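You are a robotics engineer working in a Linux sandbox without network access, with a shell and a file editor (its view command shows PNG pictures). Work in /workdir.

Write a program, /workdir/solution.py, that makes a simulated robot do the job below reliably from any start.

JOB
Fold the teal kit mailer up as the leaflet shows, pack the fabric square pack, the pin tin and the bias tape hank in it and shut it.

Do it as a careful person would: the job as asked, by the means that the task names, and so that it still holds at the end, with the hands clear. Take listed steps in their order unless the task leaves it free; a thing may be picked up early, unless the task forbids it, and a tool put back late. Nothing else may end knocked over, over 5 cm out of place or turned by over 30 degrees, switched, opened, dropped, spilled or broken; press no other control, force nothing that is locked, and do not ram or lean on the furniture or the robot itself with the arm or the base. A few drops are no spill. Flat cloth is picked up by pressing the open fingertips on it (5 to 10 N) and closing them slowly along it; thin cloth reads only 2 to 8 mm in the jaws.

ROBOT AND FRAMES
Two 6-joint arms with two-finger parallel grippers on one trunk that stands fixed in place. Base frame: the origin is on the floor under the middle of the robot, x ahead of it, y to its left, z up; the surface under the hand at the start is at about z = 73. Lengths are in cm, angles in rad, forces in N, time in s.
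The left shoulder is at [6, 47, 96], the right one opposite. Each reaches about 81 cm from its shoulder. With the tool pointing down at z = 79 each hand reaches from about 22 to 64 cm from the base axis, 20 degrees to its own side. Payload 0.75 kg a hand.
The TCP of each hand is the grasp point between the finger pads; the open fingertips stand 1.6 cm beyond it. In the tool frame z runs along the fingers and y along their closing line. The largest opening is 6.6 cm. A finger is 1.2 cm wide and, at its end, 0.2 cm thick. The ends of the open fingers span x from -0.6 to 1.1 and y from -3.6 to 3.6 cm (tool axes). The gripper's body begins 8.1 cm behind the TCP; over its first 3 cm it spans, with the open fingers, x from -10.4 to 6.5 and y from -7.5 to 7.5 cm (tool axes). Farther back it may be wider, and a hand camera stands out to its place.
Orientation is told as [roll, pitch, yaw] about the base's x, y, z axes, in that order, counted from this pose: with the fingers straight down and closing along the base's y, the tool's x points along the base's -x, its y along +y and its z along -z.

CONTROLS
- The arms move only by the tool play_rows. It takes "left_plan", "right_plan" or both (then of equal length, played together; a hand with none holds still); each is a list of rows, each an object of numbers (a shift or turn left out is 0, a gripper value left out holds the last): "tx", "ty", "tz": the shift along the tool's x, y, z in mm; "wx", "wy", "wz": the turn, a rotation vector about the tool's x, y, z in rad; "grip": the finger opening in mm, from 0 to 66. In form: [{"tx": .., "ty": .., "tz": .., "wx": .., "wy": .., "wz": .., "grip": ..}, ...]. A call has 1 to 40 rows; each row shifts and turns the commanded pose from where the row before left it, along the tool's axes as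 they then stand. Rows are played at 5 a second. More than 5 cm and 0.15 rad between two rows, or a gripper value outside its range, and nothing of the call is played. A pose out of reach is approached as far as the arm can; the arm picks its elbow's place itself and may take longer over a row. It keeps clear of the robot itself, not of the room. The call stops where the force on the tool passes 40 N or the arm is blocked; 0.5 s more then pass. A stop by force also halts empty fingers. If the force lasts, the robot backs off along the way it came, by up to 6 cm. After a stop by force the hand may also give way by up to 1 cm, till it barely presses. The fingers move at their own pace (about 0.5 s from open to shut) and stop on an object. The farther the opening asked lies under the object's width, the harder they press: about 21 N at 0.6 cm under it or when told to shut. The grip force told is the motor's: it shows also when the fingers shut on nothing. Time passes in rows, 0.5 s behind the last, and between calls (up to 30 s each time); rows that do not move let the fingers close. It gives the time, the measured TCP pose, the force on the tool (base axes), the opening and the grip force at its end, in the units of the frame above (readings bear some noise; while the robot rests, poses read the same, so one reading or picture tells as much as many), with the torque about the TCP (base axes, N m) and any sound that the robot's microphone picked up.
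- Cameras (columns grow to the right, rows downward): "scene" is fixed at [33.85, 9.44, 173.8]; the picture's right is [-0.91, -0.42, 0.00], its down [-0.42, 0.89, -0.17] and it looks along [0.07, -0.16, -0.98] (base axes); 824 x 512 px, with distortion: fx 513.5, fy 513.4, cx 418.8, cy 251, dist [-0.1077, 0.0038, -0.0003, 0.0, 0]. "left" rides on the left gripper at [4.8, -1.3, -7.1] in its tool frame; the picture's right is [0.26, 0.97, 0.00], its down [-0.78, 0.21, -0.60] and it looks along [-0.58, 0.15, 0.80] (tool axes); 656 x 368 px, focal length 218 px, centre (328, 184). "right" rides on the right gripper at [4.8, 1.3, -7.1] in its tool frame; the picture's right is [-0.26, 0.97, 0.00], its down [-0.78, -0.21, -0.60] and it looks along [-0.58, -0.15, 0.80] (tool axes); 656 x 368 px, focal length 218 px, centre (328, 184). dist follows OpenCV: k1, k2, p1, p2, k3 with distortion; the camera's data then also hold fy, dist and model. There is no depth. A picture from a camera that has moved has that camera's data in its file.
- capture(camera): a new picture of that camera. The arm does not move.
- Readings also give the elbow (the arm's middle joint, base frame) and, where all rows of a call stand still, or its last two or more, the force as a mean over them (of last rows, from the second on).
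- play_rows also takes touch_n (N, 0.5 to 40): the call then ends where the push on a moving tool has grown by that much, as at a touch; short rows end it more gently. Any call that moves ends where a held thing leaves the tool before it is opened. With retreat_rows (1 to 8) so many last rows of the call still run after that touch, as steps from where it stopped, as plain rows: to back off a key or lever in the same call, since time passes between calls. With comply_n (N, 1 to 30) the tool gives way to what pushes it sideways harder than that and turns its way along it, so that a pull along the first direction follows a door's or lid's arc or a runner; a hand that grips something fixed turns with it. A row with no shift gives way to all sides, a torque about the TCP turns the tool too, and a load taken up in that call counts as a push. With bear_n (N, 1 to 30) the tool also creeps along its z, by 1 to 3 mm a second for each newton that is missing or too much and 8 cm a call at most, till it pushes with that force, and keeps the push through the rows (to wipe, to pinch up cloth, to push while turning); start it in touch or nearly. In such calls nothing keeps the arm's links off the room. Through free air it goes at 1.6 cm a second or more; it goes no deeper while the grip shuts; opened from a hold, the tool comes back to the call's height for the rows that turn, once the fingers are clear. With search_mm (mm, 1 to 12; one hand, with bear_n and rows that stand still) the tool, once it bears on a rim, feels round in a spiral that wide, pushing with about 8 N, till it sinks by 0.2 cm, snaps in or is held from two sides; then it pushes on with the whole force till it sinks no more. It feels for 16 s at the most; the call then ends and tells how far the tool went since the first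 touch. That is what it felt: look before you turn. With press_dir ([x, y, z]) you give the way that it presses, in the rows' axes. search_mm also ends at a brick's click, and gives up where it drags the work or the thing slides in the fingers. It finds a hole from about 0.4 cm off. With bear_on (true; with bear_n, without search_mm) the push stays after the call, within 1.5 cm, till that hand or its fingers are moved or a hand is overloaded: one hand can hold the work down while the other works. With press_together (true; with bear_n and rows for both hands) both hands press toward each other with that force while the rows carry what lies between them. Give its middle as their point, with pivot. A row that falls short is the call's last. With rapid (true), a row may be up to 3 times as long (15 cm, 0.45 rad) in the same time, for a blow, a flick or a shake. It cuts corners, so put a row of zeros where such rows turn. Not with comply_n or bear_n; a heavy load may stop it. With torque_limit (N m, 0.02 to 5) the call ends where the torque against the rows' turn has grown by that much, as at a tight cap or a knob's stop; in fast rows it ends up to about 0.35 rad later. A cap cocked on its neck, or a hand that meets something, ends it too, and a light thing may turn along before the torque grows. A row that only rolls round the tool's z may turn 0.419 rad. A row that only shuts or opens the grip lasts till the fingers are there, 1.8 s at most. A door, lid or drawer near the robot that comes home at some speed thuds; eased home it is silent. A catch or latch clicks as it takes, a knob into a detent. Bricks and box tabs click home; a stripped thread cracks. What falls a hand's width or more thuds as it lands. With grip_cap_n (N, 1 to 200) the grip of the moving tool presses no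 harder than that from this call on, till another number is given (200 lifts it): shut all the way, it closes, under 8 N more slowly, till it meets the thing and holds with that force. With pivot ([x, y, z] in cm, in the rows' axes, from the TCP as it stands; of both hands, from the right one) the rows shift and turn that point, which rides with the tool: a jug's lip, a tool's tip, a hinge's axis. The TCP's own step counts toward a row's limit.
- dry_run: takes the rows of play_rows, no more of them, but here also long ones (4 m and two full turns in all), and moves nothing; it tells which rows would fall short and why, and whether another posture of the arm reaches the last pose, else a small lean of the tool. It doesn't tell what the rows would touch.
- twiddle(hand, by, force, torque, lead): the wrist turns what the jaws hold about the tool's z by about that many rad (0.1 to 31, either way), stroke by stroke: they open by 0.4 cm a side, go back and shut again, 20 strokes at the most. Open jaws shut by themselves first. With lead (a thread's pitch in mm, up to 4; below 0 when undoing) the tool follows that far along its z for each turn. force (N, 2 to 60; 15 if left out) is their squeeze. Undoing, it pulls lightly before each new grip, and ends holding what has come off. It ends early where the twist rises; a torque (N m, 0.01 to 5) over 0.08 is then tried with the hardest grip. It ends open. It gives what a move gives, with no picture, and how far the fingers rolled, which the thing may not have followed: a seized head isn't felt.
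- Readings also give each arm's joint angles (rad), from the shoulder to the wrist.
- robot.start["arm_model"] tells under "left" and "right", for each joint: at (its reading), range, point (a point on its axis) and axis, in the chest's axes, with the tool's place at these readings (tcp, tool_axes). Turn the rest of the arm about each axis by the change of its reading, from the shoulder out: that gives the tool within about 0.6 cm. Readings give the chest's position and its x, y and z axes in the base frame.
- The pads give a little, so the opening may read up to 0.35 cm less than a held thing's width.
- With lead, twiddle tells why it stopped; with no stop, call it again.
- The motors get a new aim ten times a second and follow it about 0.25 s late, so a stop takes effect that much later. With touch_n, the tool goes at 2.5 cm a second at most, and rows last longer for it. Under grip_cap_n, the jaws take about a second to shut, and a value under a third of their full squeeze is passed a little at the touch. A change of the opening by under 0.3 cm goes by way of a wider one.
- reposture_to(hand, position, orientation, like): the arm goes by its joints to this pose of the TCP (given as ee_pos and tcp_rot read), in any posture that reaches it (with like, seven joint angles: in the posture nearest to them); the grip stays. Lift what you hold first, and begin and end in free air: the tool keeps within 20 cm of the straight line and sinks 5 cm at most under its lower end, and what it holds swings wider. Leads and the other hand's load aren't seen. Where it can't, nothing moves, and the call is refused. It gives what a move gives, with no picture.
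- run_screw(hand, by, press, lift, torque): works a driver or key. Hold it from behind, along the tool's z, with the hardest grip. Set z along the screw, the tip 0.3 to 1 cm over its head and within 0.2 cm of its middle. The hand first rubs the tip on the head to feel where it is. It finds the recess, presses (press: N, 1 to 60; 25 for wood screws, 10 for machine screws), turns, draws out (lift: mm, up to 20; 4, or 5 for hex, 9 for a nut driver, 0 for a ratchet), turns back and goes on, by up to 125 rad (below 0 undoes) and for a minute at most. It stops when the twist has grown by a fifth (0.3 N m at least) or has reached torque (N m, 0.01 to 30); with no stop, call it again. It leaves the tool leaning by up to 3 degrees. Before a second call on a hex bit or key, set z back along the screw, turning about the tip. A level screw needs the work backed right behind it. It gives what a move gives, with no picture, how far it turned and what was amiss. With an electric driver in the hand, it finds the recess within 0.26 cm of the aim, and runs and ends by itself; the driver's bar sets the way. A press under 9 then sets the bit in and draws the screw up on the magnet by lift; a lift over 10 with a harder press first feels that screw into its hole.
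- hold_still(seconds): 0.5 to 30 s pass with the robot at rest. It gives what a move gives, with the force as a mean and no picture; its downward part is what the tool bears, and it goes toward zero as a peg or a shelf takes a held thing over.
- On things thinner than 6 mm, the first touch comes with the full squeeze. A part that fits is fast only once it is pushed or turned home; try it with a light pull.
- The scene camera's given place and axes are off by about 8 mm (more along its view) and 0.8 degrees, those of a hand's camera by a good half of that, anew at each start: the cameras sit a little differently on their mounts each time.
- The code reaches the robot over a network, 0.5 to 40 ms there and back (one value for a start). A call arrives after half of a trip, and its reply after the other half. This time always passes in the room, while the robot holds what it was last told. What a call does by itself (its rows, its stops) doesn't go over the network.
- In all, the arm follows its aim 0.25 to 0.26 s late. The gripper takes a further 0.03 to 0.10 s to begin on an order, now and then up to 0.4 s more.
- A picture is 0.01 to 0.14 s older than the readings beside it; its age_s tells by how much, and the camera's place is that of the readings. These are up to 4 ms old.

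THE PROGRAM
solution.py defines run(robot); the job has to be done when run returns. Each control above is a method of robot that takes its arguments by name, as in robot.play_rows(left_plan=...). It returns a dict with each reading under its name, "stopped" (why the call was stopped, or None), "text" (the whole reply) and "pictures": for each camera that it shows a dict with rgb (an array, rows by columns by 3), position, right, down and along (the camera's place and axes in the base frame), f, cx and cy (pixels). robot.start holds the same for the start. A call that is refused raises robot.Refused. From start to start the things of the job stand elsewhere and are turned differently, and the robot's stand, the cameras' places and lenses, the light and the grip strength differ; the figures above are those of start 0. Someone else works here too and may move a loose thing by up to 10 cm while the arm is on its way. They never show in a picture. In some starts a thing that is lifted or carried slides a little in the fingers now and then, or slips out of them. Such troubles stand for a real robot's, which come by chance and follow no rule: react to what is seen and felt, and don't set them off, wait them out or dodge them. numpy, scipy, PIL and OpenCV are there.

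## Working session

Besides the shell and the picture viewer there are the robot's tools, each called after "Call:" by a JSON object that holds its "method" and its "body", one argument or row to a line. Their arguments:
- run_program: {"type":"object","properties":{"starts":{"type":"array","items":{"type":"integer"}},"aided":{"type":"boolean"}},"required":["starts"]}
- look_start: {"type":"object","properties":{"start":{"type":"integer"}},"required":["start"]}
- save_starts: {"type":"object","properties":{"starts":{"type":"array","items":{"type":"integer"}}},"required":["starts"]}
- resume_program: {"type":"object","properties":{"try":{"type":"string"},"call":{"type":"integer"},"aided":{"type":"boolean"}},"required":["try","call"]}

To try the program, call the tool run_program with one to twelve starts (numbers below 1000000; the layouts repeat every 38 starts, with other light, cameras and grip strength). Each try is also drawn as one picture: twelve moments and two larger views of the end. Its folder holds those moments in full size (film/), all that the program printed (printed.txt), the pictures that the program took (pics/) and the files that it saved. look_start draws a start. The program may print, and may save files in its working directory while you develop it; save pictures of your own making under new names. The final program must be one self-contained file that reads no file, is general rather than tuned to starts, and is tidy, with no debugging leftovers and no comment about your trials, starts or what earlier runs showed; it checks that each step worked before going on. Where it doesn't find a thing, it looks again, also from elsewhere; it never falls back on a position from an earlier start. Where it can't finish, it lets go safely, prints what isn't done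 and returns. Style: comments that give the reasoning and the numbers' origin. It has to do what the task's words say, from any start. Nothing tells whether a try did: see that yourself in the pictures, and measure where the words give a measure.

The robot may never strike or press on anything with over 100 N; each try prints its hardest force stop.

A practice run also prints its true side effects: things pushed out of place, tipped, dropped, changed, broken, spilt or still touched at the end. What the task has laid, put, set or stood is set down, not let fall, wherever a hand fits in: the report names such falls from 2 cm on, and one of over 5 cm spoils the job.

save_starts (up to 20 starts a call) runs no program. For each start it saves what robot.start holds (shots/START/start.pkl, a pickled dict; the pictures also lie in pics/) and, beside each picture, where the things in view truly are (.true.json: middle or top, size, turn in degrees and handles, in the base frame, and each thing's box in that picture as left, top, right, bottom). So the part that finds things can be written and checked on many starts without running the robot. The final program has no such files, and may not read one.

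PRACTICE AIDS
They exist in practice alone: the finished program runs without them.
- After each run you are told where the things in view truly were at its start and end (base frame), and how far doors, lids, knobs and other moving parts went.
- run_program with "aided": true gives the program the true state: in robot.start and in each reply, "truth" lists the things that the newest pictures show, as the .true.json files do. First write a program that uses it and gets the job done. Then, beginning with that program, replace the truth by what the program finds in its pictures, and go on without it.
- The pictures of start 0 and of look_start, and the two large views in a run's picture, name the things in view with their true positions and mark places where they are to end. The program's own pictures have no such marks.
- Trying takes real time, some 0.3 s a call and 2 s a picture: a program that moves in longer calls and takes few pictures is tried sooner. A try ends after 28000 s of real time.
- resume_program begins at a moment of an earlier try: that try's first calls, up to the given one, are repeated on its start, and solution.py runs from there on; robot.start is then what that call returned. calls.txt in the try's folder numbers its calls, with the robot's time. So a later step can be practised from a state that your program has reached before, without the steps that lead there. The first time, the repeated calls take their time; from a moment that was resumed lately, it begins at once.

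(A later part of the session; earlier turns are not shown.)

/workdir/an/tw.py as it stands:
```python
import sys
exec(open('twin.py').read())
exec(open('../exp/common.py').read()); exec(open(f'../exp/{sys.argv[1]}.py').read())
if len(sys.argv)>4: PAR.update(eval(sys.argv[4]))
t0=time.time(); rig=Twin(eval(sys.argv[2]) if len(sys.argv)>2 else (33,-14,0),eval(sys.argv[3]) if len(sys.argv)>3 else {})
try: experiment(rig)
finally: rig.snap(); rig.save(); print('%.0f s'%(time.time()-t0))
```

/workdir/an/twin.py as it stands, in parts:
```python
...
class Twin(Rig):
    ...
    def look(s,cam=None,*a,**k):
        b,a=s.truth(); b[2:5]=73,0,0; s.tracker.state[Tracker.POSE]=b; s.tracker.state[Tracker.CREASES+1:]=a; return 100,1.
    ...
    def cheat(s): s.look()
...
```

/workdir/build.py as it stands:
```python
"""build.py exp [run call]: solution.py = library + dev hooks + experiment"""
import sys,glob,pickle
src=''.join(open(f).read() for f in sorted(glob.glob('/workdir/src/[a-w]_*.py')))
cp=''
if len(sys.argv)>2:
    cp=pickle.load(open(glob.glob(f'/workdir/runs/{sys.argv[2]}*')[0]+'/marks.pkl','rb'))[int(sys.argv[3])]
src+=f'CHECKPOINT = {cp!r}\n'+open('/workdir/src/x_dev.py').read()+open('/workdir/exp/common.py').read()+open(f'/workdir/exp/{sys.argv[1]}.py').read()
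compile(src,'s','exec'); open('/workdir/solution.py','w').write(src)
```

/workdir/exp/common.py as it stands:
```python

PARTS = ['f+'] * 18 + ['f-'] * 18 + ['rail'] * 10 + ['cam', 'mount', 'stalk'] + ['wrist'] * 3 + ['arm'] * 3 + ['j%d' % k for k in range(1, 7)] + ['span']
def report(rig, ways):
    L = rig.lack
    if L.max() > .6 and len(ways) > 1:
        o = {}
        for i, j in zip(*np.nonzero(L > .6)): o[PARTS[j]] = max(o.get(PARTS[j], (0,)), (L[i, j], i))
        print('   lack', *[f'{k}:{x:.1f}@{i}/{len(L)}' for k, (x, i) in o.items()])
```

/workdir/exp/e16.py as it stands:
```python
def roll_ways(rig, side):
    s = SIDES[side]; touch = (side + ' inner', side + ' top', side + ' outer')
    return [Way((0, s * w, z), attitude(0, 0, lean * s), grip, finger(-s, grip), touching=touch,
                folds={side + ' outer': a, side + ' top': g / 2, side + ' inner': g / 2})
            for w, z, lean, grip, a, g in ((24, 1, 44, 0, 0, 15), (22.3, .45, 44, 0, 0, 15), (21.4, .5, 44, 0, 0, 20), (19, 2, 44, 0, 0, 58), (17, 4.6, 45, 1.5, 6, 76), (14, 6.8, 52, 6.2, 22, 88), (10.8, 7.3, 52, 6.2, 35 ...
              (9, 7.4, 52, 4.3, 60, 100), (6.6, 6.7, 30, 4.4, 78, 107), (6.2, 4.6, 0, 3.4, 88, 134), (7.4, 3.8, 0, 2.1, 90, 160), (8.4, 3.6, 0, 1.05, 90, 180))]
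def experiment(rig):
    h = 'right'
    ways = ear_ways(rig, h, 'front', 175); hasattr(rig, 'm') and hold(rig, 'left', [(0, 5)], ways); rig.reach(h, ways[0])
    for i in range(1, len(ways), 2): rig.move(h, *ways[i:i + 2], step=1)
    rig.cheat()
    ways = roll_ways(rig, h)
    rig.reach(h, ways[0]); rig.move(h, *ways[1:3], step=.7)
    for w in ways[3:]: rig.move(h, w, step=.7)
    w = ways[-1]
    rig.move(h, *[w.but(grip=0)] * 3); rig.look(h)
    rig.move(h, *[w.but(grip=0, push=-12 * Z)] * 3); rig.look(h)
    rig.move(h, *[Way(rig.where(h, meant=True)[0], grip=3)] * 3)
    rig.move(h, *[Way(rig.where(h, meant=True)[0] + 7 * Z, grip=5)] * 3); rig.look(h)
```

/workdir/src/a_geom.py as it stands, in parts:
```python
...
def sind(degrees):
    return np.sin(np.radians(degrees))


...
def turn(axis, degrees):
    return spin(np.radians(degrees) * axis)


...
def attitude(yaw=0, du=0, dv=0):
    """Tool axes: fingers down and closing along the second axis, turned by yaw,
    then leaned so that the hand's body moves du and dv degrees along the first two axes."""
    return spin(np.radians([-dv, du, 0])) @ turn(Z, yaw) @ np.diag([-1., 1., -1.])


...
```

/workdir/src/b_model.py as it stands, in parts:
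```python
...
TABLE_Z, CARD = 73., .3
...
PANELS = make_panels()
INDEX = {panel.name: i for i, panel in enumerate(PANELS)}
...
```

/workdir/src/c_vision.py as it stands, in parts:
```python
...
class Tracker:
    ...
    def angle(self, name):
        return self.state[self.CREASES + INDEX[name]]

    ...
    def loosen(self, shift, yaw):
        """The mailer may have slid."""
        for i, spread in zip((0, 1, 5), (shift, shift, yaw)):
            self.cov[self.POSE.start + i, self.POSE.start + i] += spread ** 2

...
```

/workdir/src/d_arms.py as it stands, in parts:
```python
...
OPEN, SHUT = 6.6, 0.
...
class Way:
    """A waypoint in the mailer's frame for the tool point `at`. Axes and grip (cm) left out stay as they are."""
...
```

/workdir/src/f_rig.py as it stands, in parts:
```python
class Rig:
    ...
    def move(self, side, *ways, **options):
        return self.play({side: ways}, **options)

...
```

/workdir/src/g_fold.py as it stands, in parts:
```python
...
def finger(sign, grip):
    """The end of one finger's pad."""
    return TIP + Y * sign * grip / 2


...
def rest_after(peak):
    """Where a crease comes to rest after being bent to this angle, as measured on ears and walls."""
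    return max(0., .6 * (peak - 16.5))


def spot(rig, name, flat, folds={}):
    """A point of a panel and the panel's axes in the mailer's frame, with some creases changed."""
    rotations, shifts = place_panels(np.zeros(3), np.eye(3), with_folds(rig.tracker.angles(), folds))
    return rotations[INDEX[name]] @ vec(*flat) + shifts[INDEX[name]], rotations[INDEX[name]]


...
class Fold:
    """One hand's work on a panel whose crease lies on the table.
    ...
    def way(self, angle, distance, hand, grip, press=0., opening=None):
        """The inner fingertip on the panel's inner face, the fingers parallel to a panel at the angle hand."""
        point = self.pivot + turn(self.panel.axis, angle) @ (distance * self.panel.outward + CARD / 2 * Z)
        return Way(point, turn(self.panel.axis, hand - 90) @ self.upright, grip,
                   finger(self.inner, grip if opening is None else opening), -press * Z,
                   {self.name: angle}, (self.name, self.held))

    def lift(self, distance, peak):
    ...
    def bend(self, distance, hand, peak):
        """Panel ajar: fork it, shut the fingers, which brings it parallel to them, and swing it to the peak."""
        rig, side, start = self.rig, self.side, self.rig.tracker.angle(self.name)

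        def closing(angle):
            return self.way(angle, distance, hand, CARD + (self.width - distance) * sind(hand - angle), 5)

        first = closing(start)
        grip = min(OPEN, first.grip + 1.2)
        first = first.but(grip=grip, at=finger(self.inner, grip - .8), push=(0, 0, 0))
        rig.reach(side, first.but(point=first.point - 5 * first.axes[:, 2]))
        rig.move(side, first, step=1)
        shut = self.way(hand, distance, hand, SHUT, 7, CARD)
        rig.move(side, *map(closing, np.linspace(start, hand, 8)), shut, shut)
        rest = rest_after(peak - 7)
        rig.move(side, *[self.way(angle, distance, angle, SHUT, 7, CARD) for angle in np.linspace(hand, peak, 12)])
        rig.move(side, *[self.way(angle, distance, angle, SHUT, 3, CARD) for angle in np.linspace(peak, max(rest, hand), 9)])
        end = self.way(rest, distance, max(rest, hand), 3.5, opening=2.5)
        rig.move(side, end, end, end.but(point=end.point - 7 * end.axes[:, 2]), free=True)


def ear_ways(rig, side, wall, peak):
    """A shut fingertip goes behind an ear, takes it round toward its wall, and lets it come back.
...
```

Call:
{"method": "resume_program", "body": {
  "try": "047_start12",
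  "call": 71,
  "aided": true
}}

```text
start 12: the program ran to its end; ended at 139 s after 1 calls; force stops 0; side effects: kit box is still touched; picture: runs/048_start12/film.png
truly, at the start (base frame, cm): teal kit mailer middle [38.2, -12.3, 73.1], turned -102.0 degrees; fabric square pack middle [55.6, 26.0, 74.2], turned 121.0 degrees; teal kit mailer inside top [38.6, -12.4, 73.3], turned -102.0 degrees; pin tin middle [48.5, 22.8, 74.2], turned 112.0 degrees; bias tape hank middle [42.2, 18.7, 74.2], turned 120.0 degrees; teal kit mailer front wall middle [29.6, -10.5, 73.1], turned to 0.0 degrees (shut 90.0, open 0.0); notions tray middle [49.0, 22.6, 73.6], turned 117.0 degrees; teal kit mailer left front ear middle [32.1, 0.7, 73.1], turned to -0.0 degrees (shut 90.0, open 0.0); teal kit mailer left outer wall middle [40.8, -0.1, 73.1], turned to -0.0 degrees (shut 90.0, open 0.0); teal kit mailer right front ear middle [27.3, -21.7, 73.1], turned to -0.0 degrees (shut 90.0, open 0.0); teal kit mailer left inner wall middle [42.3, 6.6, 73.1], turned to 0.0 degrees (shut 90.0, open 0.0); teal kit mailer back wall middle [46.8, -14.2, 73.1], turned to -0.0 degrees (shut 90.0, open 0.0); teal kit mailer right outer wall middle [35.5, -24.6, 73.1], turned to -0.0 degrees (shut 90.0, open 0.0); teal kit mailer left wall top middle [41.6, 3.3, 73.1], turned to 0.0 degrees (shut 90.0, open 0.0); teal kit mailer left back ear middle [49.1, -2.9, 73.1], turned to 0.0 degrees (shut 90.0, open 0.0); teal kit mailer right wall top middle [34.8, -28.0, 73.1], turned to 0.0 degrees (shut 90.0, open 0.0)
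truly, at the end (base frame, cm): teal kit mailer middle [38.4, -11.6, 73.1], turned -103.0 degrees; fabric square pack middle [55.6, 26.0, 74.2], turned 121.0 degrees; teal kit mailer inside top [38.8, -11.6, 73.3], turned -103.0 degrees; pin tin middle [48.5, 22.8, 74.2], turned 112.0 degrees; bias tape hank middle [42.2, 18.7, 74.2], turned 120.0 degrees; teal kit mailer left outer wall middle [41.2, 0.6, 73.2], turned to 0.1 degrees (shut 90.0, open 0.0); teal kit mailer right front ear middle [29.4, -21.3, 76.0], turned to -0.1 degrees (shut 90.0, open 0.0); teal kit mailer left front ear middle [34.4, 1.1, 76.0], turned to -0.1 degrees (shut 90.0, open 0.0); teal kit mailer front wall middle [31.9, -10.1, 76.1], turned to 70.1 degrees (shut 90.0, open 0.0); teal kit mailer left wall top middle [41.9, 4.0, 73.2], turned to -0.1 degrees (shut 90.0, open 0.0); teal kit mailer left back ear middle [49.4, -2.3, 73.2], turned to 0.3 degrees (shut 90.0, open 0.0); teal kit mailer back wall middle [47.0, -13.5, 73.1], turned to 0.0 degrees (shut 90.0, open 0.0); teal kit mailer right inner wall middle [34.2, -30.4, 73.9], turned to 14.8 degrees (shut 90.0, open 0.0); teal kit mailer right wall top middle [34.9, -27.2, 73.2], turned to -0.9 degrees (shut 90.0, open 0.0); teal kit mailer right outer wall middle [35.7, -23.8, 73.2], turned to 0.1 degrees (shut 90.0, open 0.0); teal kit mailer left inner wall middle [42.7, 7.4, 73.2], turned to -0.1 degrees (shut 90.0, open 0.0)
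truly, parts that move: teal kit mailer front wall turns from 90 (shut) to 0 (open) degrees: 0 at the start, 0 to 70.3 on the way, 70.1 at the end; teal kit mailer left front ear turns from 90 (shut) to 0 (open) degrees: -0 at the start, -0.1 to -0 on the way, -0.1 at the end; teal kit mailer left outer wall turns from 90 (shut) to 0 (open) degrees: -0 at the start, -0 to 0.1 on the way, 0.1 at the end; teal kit mailer right front ear turns from 90 (shut) to 0 (open) degrees: -0 at the start, -0.1 to -0 on the way, -0.1 at the end; teal kit mailer left inner wall turns from 90 (shut) to 0 (open) degrees: 0 at the start, -0.1 to 0 on the way, -0.1 at the end; teal kit mailer back wall turns from 90 (shut) to 0 (open) degrees: -0 at the start, -0 to -0 on the way, 0 at the end; teal kit mailer right outer wall turns from 90 (shut) to 0 (open) degrees: -0 at the start, -0.1 to 0.1 on the way, 0.1 at the end; teal kit mailer left wall top turns from 90 (shut) to 0 (open) degrees: 0 at the start, -0.1 to 0 on the way, -0.1 at the end
   lack rail:2.1@14/15
72 r -9.7,-16.2,4.8 e -0.0,0.0,0.0 F 0,-1,4 g0.02 right hand out of reach, approached as far as the arm can: row 28 (row 28: the arm would meet the robot's body; short by 1.8 cm and 0.017 rad) |38.4 -11.6 0.0 y-13 t0| F=70 RI=15 
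UNFINISHED short
```

```bash
cd /workdir; cat >> src/g_fold.py <<'E'


def twist_ways(rig, side, name, flat, yaw, peak, stance):
    """Pinch an upright flap from above at a point of it, and turn it about its crease. stance gives the
    angles that the pinch brings the panels which carry the flap to. yaw is that of the hand on the flat flap."""
    panel, start, rest = PANELS[INDEX[name]], rig.tracker.angle(name), rest_after(peak)
    up = np.sign(spot(rig, name, Z)[1][2] @ panel.axis) * panel.axis
    across = np.sign(attitude(yaw)[:, 1] @ spot(rig, name, Z, {name: 0})[1][:, 2]) * Z
    in_panel = np.column_stack([np.cross(across, -up), across, -up])

    def way(angle, grip, folds=stance, above=0.):
        folds = {**folds, name: angle}
        point, axes = spot(rig, name, (*flat, CARD / 2), folds)[0], spot(rig, name, Z, {**stance, name: angle})[1]
        return Way(point + above * axes @ up, axes @ in_panel, grip, folds=folds, touching=(name, panel.parent))

    return [way(start, 3.5, {}, 4.), way(start, 3.5, {}), way(start, 1.5, {}), way(start, SHUT, {}), way(start, SHUT),
            *(way(angle, SHUT) for angle in np.linspace(start, peak, 2 + int((peak - start) / 12))[1:]),
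            *(way(angle, SHUT) for angle in np.linspace(peak, rest, 6)[1:]),
            way(rest, SHUT, {}), way(rest, 2.5, {}), way(rest, 2.5, {}), way(rest, 2.5, {}, 4.)]
E
python - <<'E'
s=open('/workdir/exp/e16.py').read()
s=s.replace("ear_ways(rig, h, 'front', 175)","twist_ways(rig, h, 'right front ear', (-9.6, -12.6), -90, 155, {'front': 82})").replace("2): rig.move(h, *ways[i:i + 2]","3): rig.move(h, *ways[i:i + 3]")
open('/workdir/exp/e16.py','w').write(s)
E
cd an; python tw.py e16 "(38,-12,-12)" "{'front':70,'right inner':15}" ; cd ..; python build.py e16 047 71
```

```text
hold [0. 5.] 0.0 [-0.1 -0.7 -0.7] [ 0.9  0.3 -0.4]
1 l 0.0,5.0,1.6 F -0,-0,-0 F=69 RI=14 |38.0 -12.0 -0.0 y-12 t0|  
2 l -0.0,5.0,0.6 F -0,-0,23  l.f>B 
3 r -7.6,-12.6,7.9 F 0,0,-0  l.f>B 
4 r -6.6,-12.6,4.0 F 5,0,2 F=79  l.f>B r.f>RFE  r:PLATE 2.0
5 r -4.9,-12.3,4.3 F -1,-0,-0 F=82 RFE=24  l.f>B r.f>RFE 
6 r -3.2,-10.8,4.5 F -1,0,-0 RFE=60  l.f>B r.f>RFE 
7 r -2.7,-8.6,4.6 F -0,1,0 RFE=96  l.f>B r.f>RFE 
8 r -3.4,-6.5,4.4 F 1,1,-0 RFE=131  l.f>B r.f>RFE 
9 r -3.7,-6.2,4.4 F 2,-0,0 RFE=140  l.f>B r.f>F r.f>RFE 
10 r -2.5,-8.6,4.7 F 1,-1,1 RFE=97  l.f>B r.f>RFE 
11 r -3.7,-9.4,5.1 F -0,-0,0 F=70 RFE=81  l.f>B r.f>RFE 
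12 r -4.2,-9.4,9.0 F -0,-0,0  l.f>B 
13 r 0.0,-24.0,1.0 F -0,0,-0  l.f>B 
14 r -0.0,-21.5,0.5 F 0,-1,0 RT=3 RI=18  l.f>B r.f>RI 
15 r -0.0,-19.1,2.0 F 0,-1,0 RO=10 RT=11 RI=26  l.f>B r.f>RI 
16 r 0.0,-17.1,4.6 F 0,-0,-0 RO=24  l.f>B r.f>RI 
17 r -0.0,-14.2,6.9 F 0,-1,1 RO=49 RI=24  l.f>B r.f>RI 
18 r 0.0,-11.0,7.5 F 0,-2,2 RFE=84 RO=76 RT=9 RI=19  l.f>B r.f>RI 
19 r 0.0,-9.2,7.2 F 0,-2,-2 RFE=92 RO=91  l.f>B r.f>RI r.f>RT 
20 r 0.0,-7.2,6.9 F 0,-5,1 F=51 RFE=117 RO=106 RT=28  l.f>B r.f>RI r.f>RT 
21 r 0.0,-6.1,6.0 F 0,1,14 F=41 RFE=126 RO=113 RT=78 RI=15  l.f>B r.f>RI r.f>RT 
22 r 0.0,-6.8,6.0 F 0,6,21 F=36 RFE=113 RO=107 RT=106  l.f>B r.f>RT 
23 r 0.0,-8.0,6.2 F 0,3,26 F=33 RFE=97 RO=96 RT=120  l.f>B r.f>RT 
24 r 0.0,-8.4,6.2 F 0,-0,26 RFE=90 RO=91 RI=24  l.f>B r.f>RI r.f>RO r.f>RT 
25 r -0.0,-8.4,6.1 F -0,0,37 RI=27  l.f>B r.f>RI r.f>RO r.f>RT 
26 r -0.0,-8.5,5.7 F -0,4,21 RFE=109 RO=106 RT=116 RI=23  l.f>B r.f>RI r.f>RT 
27 r -0.0,-8.9,10.6 F 0,0,0 F=67 RFE=81 RO=57 RT=62 RI=15  l.f>B r.f>RI 
27 s
```

```bash
cd /workdir; python - <<'E'
s=open('/workdir/exp/e16.py').read()
s=s.replace("    h = 'right'\n","    h = 'right'; Fold(rig, h, 'right inner', 0, 5.97, 0).bend(3.4, 55, 135); rig.cheat(); rig.tracker.loosen(.7, 3); rig.look('scene')\n").replace("hasattr(rig, 'm') and ","")
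s=s.replace("(24, 1, 44, 0, 0, 15), (22.3, .45, 44, 0, 0, 15), (21.4, .5, 44, 0, 0, 20), (19, 2, 44, 0, 0, 58), (17, 4.6, 45, 1.5, 6, 76), (14, 6.8,","(22, 3.8, 42, 0, 0, 58), (19.5, 3.6, 42, 0, 0, 58), (17, 5.3, 45, 1.5, 6, 76), (14, 7,")
open('/workdir/exp/e16.py','w').write(s)
s=open('/workdir/src/g_fold.py').read()
s=s.replace("SHUT, 7, CARD","SHUT, 3, CARD").replace("sind(hand - angle), 5)","sind(hand - angle), 3)")
open('/workdir/src/g_fold.py','w').write(s)
E
cd an; python tw.py e16 "(38,-12,-12)" "{'front':70,'right inner':15}" | grep -v RFE= ; cd ..; python build.py e16 047 69
```

```text
1 r 0.0,-22.5,5.3 F -0,0,-0 F=69 RI=14 |38.0 -12.0 -0.0 y-12 t0|  
2 r 0.0,-20.0,1.7 F 0,-3,6  r.f>table 
3 r 0.0,-18.0,3.5 F 0,2,8 RT=3 RI=50 |38.2 -11.3 -0.0 y-12 t0|  r.f>RI r.f>table 
4 r 0.0,-13.5,3.2 F 0,4,10 RT=22 RI=113 |38.0 -12.2 -0.0 y-12 t0|  r.f>RI 
5 r 0.0,-17.9,3.9 F 0,-3,9 RT=-0 RI=67  r.f>RI 
6 r 0.0,-20.3,9.7 F -0,-0,0 RT=3 RI=58  
hold [0. 5.] 0.0 [-0.1 -0.7 -0.7] [ 0.9  0.3 -0.4]
7 l 0.0,5.0,1.6 F -0,-0,-0  
8 l -0.0,5.0,0.6 F -0,-0,24  l.f>B 
9 r -7.6,-12.6,7.9 F 0,0,-0  l.f>B 
10 r -6.6,-12.6,4.0 F 5,0,2 F=79  l.f>B r.f>RFE  r:PLATE 2.1
18 r -4.2,-9.4,9.0 F -0,-0,0  l.f>B 
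19 r 0.0,-22.0,3.9 F -0,0,-0  l.f>B 
20 r 0.0,-17.1,5.3 F 0,-0,0 RO=4 RT=13 RI=68  l.f>B r.f>RI 
21 r 0.0,-14.1,7.0 F 0,-1,0 RO=20 RT=21 RI=74  l.f>B r.f>RI 
22 r 0.0,-10.9,7.4 F 0,-1,1 RO=38 RT=31 RI=78  l.f>B r.f>RI 
23 r 0.0,-9.2,7.5 F 0,-2,1 RO=59 RT=28  l.f>B r.f>RI r.f>RO 
24 r 0.0,-6.8,6.8 F 0,-1,1 RO=76 RT=31  l.f>B r.f>RI r.f>RO 
26 r 0.0,-7.5,4.3 F 0,-1,5 RT=59 RI=97  l.f>B r.f>RI r.f>RO 
27 r 0.0,-8.4,4.3 F 0,0,7 RT=54 RI=118  l.f>B r.f>RI r.f>RO 
28 r 0.0,-8.4,4.3 F 0,-0,7  l.f>B r.f>RI r.f>RO 
29 r -0.0,-8.4,4.3 F -0,-0,19  l.f>B r.f>RI r.f>RO 
30 r 0.0,-8.6,3.6 F 0,3,-0 RI=100  l.f>B r.f>RI 
38 s
```

```bash
cd /workdir; python - <<'E'
s=open('/workdir/src/g_fold.py').read()
s=s.replace('''        point = self.pivot + turn(self.panel.axis, angle) @ (distance * self.panel.outward + CARD / 2 * Z)
        return Way(point, turn(self.panel.axis, hand - 90) @ self.upright, grip,
                   finger(self.inner, grip if opening is None else opening), -press * Z,
                   {self.name: angle}, (self.name, self.held))
''','''        folds = {self.name: angle}
        if self.name.endswith('inner'):  # the narrow strip before the inner wall takes half of a large bend
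            strip = np.interp(angle, (50, 135), (0, 67))
            folds = {self.name: angle - strip, self.panel.parent: strip}
        point = spot(self.rig, self.name, self.pivot + distance * self.panel.outward + CARD / 2 * Z, folds)[0]
        return Way(point, turn(self.panel.axis, hand - 90) @ self.upright, grip,
                   finger(self.inner, grip if opening is None else opening), -press * Z, folds, (self.name, self.held))
''')
open('/workdir/src/g_fold.py','w').write(s)
s=open('/workdir/exp/e16.py').read()
s=s.replace("bend(3.4, 55, 135)","bend(4.2, 50, 135)")
open('/workdir/exp/e16.py','w').write(s)
E
cd an; python tw.py e16 "(38,-12,-12)" "{'front':70,'right inner':15}" | grep -v RFE= ; cd ..; python build.py e16 047 69
```

```text
1 r 0.0,-23.7,5.2 F -0,0,-0 F=69 RI=14 |38.0 -12.0 -0.0 y-12 t0|  
2 r 0.0,-20.5,1.5 F 0,-1,1  r.f>table 
3 r 0.0,-18.9,3.7 F 0,1,5 RT=7 RI=39 |38.2 -11.4 -0.0 y-12 t0|  r.f>RI 
4 r 0.0,-12.8,3.9 F 0,1,5 RT=52 RI=83 |38.0 -12.1 -0.0 y-12 t0|  r.f>RI 
5 r 0.0,-18.1,4.6 F 0,-2,7 RT=14 RI=53  r.f>RI 
6 r 0.0,-20.6,10.6 F -0,-0,0 RT=21 RI=40  
hold [0. 5.] 0.0 [-0.1 -0.7 -0.7] [ 0.9  0.3 -0.4]
7 l 0.0,5.0,1.6 F -0,-0,-0  
8 l -0.0,5.0,0.6 F -0,-0,24  l.f>B 
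9 r -7.6,-12.6,7.9 F 0,0,-0  l.f>B 
10 r -6.6,-12.6,4.0 F 5,0,2 F=79  l.f>B r.f>RFE  r:PLATE 2.1
18 r -4.2,-9.4,9.0 F -0,-0,0  l.f>B 
19 r 0.0,-22.0,3.9 F -0,0,-0  l.f>B 
20 r 0.0,-17.1,5.3 F 0,-0,0 RO=4 RT=31 RI=49  l.f>B r.f>RI 
21 r 0.0,-14.1,7.0 F 0,-1,0 RO=20 RT=39 RI=55  l.f>B r.f>RI 
22 r 0.0,-10.9,7.4 F 0,-1,1 RO=38 RT=46 RI=62  l.f>B r.f>RI 
23 r 0.0,-9.2,7.5 F 0,-2,1 RO=59 RT=42  l.f>B r.f>RI r.f>RO 
24 r 0.0,-6.7,6.8 F 0,-1,1 RO=76 RT=46  l.f>B r.f>RI r.f>RO 
26 r 0.0,-7.5,4.5 F 0,-1,6 RI=93  l.f>B r.f>RI r.f>RO 
27 r 0.0,-8.4,4.4 F 0,0,8 RT=54 RI=117  l.f>B r.f>RI r.f>RO 
28 r 0.0,-8.4,4.4 F 0,-0,8  l.f>B r.f>RI r.f>RO 
29 r -0.0,-8.4,4.4 F -0,-0,20  l.f>B r.f>RI r.f>RO 
30 r 0.0,-8.6,3.6 F 0,3,-0 RI=99  l.f>B r.f>RI 
47 s
```

Call:
{"method": "resume_program", "body": {
  "try": "047_start12",
  "call": 69,
  "aided": true
}}

```text
start 12: the program ran to its end; ended at 195 s after 35 calls; force stops 0; side effects: kit box is still touched; picture: runs/049_start12/film.png
truly, at the start (base frame, cm): teal kit mailer middle [38.2, -12.3, 73.1], turned -102.0 degrees; fabric square pack middle [55.6, 26.0, 74.2], turned 121.0 degrees; teal kit mailer inside top [38.6, -12.4, 73.3], turned -102.0 degrees; pin tin middle [48.5, 22.8, 74.2], turned 112.0 degrees; bias tape hank middle [42.2, 18.7, 74.2], turned 120.0 degrees; teal kit mailer front wall middle [29.6, -10.5, 73.1], turned to 0.0 degrees (shut 90.0, open 0.0); notions tray middle [49.0, 22.6, 73.6], turned 117.0 degrees; teal kit mailer left front ear middle [32.1, 0.7, 73.1], turned to -0.0 degrees (shut 90.0, open 0.0); teal kit mailer left outer wall middle [40.8, -0.1, 73.1], turned to -0.0 degrees (shut 90.0, open 0.0); teal kit mailer right front ear middle [27.3,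 -21.7, 73.1], turned to -0.0 degrees (shut 90.0, open 0.0); teal kit mailer left inner wall middle [42.3, 6.6, 73.1], turned to 0.0 degrees (shut 90.0, open 0.0); teal kit mailer back wall middle [46.8, -14.2, 73.1], turned to -0.0 degrees (shut 90.0, open 0.0); teal kit mailer right outer wall middle [35.5, -24.6, 73.1], turned to -0.0 degrees (shut 90.0, open 0.0); teal kit mailer left wall top middle [41.6, 3.3, 73.1], turned to 0.0 degrees (shut 90.0, open 0.0); teal kit mailer left back ear middle [49.1, -2.9, 73.1], turned to 0.0 degrees (shut 90.0, open 0.0); teal kit mailer right wall top middle [34.8, -28.0, 73.1], turned to 0.0 degrees (shut 90.0, open 0.0)
truly, at the end (base frame, cm): teal kit mailer middle [38.4, -11.0, 73.1], turned -102.0 degrees; fabric square pack middle [56.0, 26.6, 74.2], turned 120.0 degrees; teal kit mailer inside top [38.8, -11.1, 73.3], turned -102.0 degrees; pin tin middle [48.8, 23.6, 74.2], turned 111.0 degrees; bias tape hank middle [42.3, 19.7, 74.2], turned 119.0 degrees; teal kit mailer left outer wall middle [41.1, 1.2, 73.2], turned to 0.1 degrees (shut 90.0, open 0.0); teal kit mailer left front ear middle [34.4, 1.6, 76.0], turned to -0.1 degrees (shut 90.0, open 0.0); teal kit mailer front wall middle [31.9, -9.6, 76.1], turned to 70.4 degrees (shut 90.0, open 0.0); teal kit mailer right front ear middle [32.1, -19.4, 76.8], turned to 76.6 degrees (shut 90.0, open 0.0); teal kit mailer left wall top middle [41.9, 4.6, 73.2], turned to -0.1 degrees (shut 90.0, open 0.0); teal kit mailer left back ear middle [49.3, -1.7, 73.2], turned to 0.3 degrees (shut 90.0, open 0.0); teal kit mailer back wall middle [47.0, -12.9, 73.1], turned to 0.0 degrees (shut 90.0, open 0.0); teal kit mailer right inner wall middle [34.7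, -27.8, 76.2], turned to 73.6 degrees (shut 90.0, open 0.0); teal kit mailer right outer wall middle [35.7, -23.2, 73.1], turned to 0.0 degrees (shut 90.0, open 0.0); teal kit mailer left inner wall middle [42.6, 7.9, 73.2], turned to -0.1 degrees (shut 90.0, open 0.0); teal kit mailer right wall top middle [35.0, -26.6, 73.2], turned to 0.9 degrees (shut 90.0, open 0.0)
truly, parts that move: teal kit mailer front wall turns from 90 (shut) to 0 (open) degrees: 0 at the start, 0 to 81.2 on the way, 70.4 at the end; teal kit mailer left front ear turns from 90 (shut) to 0 (open) degrees: -0 at the start, -0.1 to -0 on the way, -0.1 at the end; teal kit mailer left outer wall turns from 90 (shut) to 0 (open) degrees: -0 at the start, -0 to 0.1 on the way, 0.1 at the end; teal kit mailer right front ear turns from 90 (shut) to 0 (open) degrees: -0 at the start, -2.2 to 139.9 on the way, 76.6 at the end; teal kit mailer left inner wall turns from 90 (shut) to 0 (open) degrees: 0 at the start, -0.1 to 0 on the way, -0.1 at the end; teal kit mailer back wall turns from 90 (shut) to 0 (open) degrees: -0 at the start, -0 to -0 on the way, 0 at the end; teal kit mailer right outer wall turns from 90 (shut) to 0 (open) degrees: -0 at the start, -0.1 to 4 on the way, 0 at the end; teal kit mailer left wall top turns from 90 (shut) to 0 (open) degrees: 0 at the start, -0.1 to 0 on the way, -0.1 at the end
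70 r 0.1,-23.6,5.1 e 0.1,0.0,-0.0 F -5,-2,5 g2.51 |38.4 -11.6 0.1 y-13 t0| RI=15 F=70 
71 r 0.1,-20.7,1.6 e 0.1,-0.3,0.3 F -9,-19,33 g2.45 
72 r -0.0,-18.8,3.4 e -0.0,0.2,-0.1 F -2,-2,-0 g0.33 |38.6 -10.4 0.1 y-13 t0| RI=34 RT=6 
73 r -0.1,-12.5,3.6 e -0.1,0.3,-0.1 F -4,-7,8 g0.18 |38.4 -11.4 0.1 y-13 t0| RI=130 
74 r 0.3,-17.7,4.6 e 0.3,0.2,0.3 F -1,-4,22 g0.20 |38.5 -11.0 0.1 y-12 t0| RI=66 RT=-2 
75 r -0.1,-20.6,10.3 e -0.1,0.0,-0.4 F -1,-1,-6 g3.53 RI=63 
76 look s 330 0.99 [ 38.4 -10.8 -12.1] F=70 RT=-2 RI=63 / |38.4 -11.1 0.1 y-12 t0| RI=63 F=70 
hold [0. 5.] 0.0 [-0.1 -0.7 -0.7] [ 0.9  0.3 -0.4]
77 l 0.5,5.0,1.7 e 0.5,0.0,0.0 F -10,9,5 g0.01 
78 l 0.2,5.0,0.4 e 0.2,-0.0,-0.2 F 6,-3,27 g0.01 
79 r -7.2,-12.8,8.1 e 0.3,-0.2,0.2 F 1,2,4 g3.53 
80 r -6.7,-12.8,3.7 e 0.3,-0.2,-0.2 F 2,-1,5 g0.27 RFE=-2 F=76 
81 r -4.7,-12.5,4.0 e 0.0,-0.2,-0.2 F -4,-6,-3 g0.18 RFE=23 F=81 
82 r -3.0,-11.0,4.3 e 0.1,-0.1,-0.2 F -3,-5,-2 g0.18 RFE=58 
83 r -2.5,-8.7,4.4 e 0.1,-0.0,-0.1 F -1,-7,-1 g0.18 RFE=94 
84 r -3.5,-6.5,4.3 e 0.0,0.1,-0.1 F -2,-5,0 g0.18 RFE=130 F=79 
85 r -4.0,-6.0,4.3 e -0.1,0.2,-0.1 F 5,10,-9 g0.23 RFE=140 
86 r -2.6,-8.5,4.5 e 0.0,0.1,-0.1 F 5,10,-6 g0.20 RFE=97 
87 r -3.9,-9.5,4.9 e -0.3,-0.1,-0.1 F 4,7,-5 g2.53 RFE=77 F=70 
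88 r -4.3,-9.2,9.1 e -0.1,0.2,0.1 F 1,1,-5 g2.53 
89 r -0.1,-21.9,3.9 e -0.1,0.1,0.1 F -5,-4,5 g0.00 
90 r 0.0,-17.0,5.2 e 0.0,-0.0,-0.1 F 0,-1,-5 g1.48 RI=79 RT=2 RO=4 
91 r 0.0,-14.0,6.9 e 0.0,-0.0,-0.1 F -4,-1,6 g6.21 RI=67 RT=1 RO=-0 
92 r 0.2,-11.2,7.0 e 0.2,-0.4,-0.3 F -4,-7,5 g6.25 RI=127 RT=8 RO=2 
93 r 0.1,-9.0,7.5 e 0.1,0.0,0.1 F -0,-3,-6 g4.27 RI=136 
94 r -0.1,-6.6,6.7 e -0.1,0.0,-0.0 F -2,-1,-6 g4.36 RO=0 RI=74 RT=1 
95 r -0.2,-6.2,4.5 e -0.2,0.0,-0.1 F -5,-8,2 g3.38 
96 r -0.1,-7.4,3.7 e -0.1,0.0,-0.1 F -0,2,4 g2.04 
97 r -0.0,-8.4,3.6 e -0.0,0.0,-0.0 F 5,8,-4 g1.08 
98 r 0.1,-8.4,3.6 e 0.1,-0.0,-0.0 F 2,5,-5 g0.02 
99 look r 3 1.00 [ 38.4 -10.8 -12.1] F=70 RFE=77 RT=-2 RI=63 / |38.4 -11.0 0.0 y-12 t0| RFE=77 RI=74 F=70 
100 r -0.4,-9.2,2.3 e -0.4,-0.8,-1.3 F 1,1,4 g0.02 
101 look r 0 0.00 [ 38.4 -10.8 -12.1] F=70 RFE=77 RT=-2 RI=63 / |38.4 -11.0 0.0 y-12 t0| RFE=77 RI=74 F=70 
102 r 0.1,-8.9,3.6 e 0.1,0.0,-0.0 F -2,-1,-5 g3.01 
103 r 0.3,-9.1,10.5 e 0.3,-0.2,-0.1 F -1,0,-5 g4.99 
104 look r 122 0.94 [ 38.2 -10.7 -12.1] F=70 RFE=78 RI=63 / |38.4 -11.0 0.0 y-12 t0| F=70 RFE=77 RI=74
```

```bash
cd /workdir; ls; ls src exp an; wc -l src/*.py; cat build.py
```

```text
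an
build.py
dev
exp
pics
runs
shots
solution.py
src
start0
tmp
an:
cal.pkl
cal.py
carve.py
fr.py
fr2.py
fr3.py
half.json
kin.py
lay.py
lib.py
occ.npy
stiff.py
stiff2.py
t1.py
tips.py
tips2.py
top.py
tw.py
twin.py
vis.py

exp:
common.py
e10.py
e11.py
e12.py
e13.py
e14.py
e15.py
e16.py
e2.py
e3.py
e4.py
e5.py
e6.py
e7.py
e8.py
e9.py

src:
a_geom.py
b_model.py
c_vision.py
d_arms.py
e_plan.py
f_rig.py
g_fold.py
w_tmp.py
x_dev.py
  115 src/a_geom.py
  101 src/b_model.py
  257 src/c_vision.py
  103 src/d_arms.py
  120 src/e_plan.py
  100 src/f_rig.py
  162 src/g_fold.py
   15 src/w_tmp.py
   70 src/x_dev.py
 1043 total
"""build.py exp [run call]: solution.py = library + dev hooks + experiment"""
import sys,glob,pickle
src=''.join(open(f).read() for f in sorted(glob.glob('/workdir/src/[a-w]_*.py')))
cp=''
if len(sys.argv)>2:
    cp=pickle.load(open(glob.glob(f'/workdir/runs/{sys.argv[2]}*')[0]+'/marks.pkl','rb'))[int(sys.argv[3])]
src+=f'CHECKPOINT = {cp!r}\n'+open('/workdir/src/x_dev.py').read()+open('/workdir/exp/common.py').read()+open(f'/workdir/exp/{sys.argv[1]}.py').read()
compile(src,'s','exec'); open('/workdir/solution.py','w').write(src)
```

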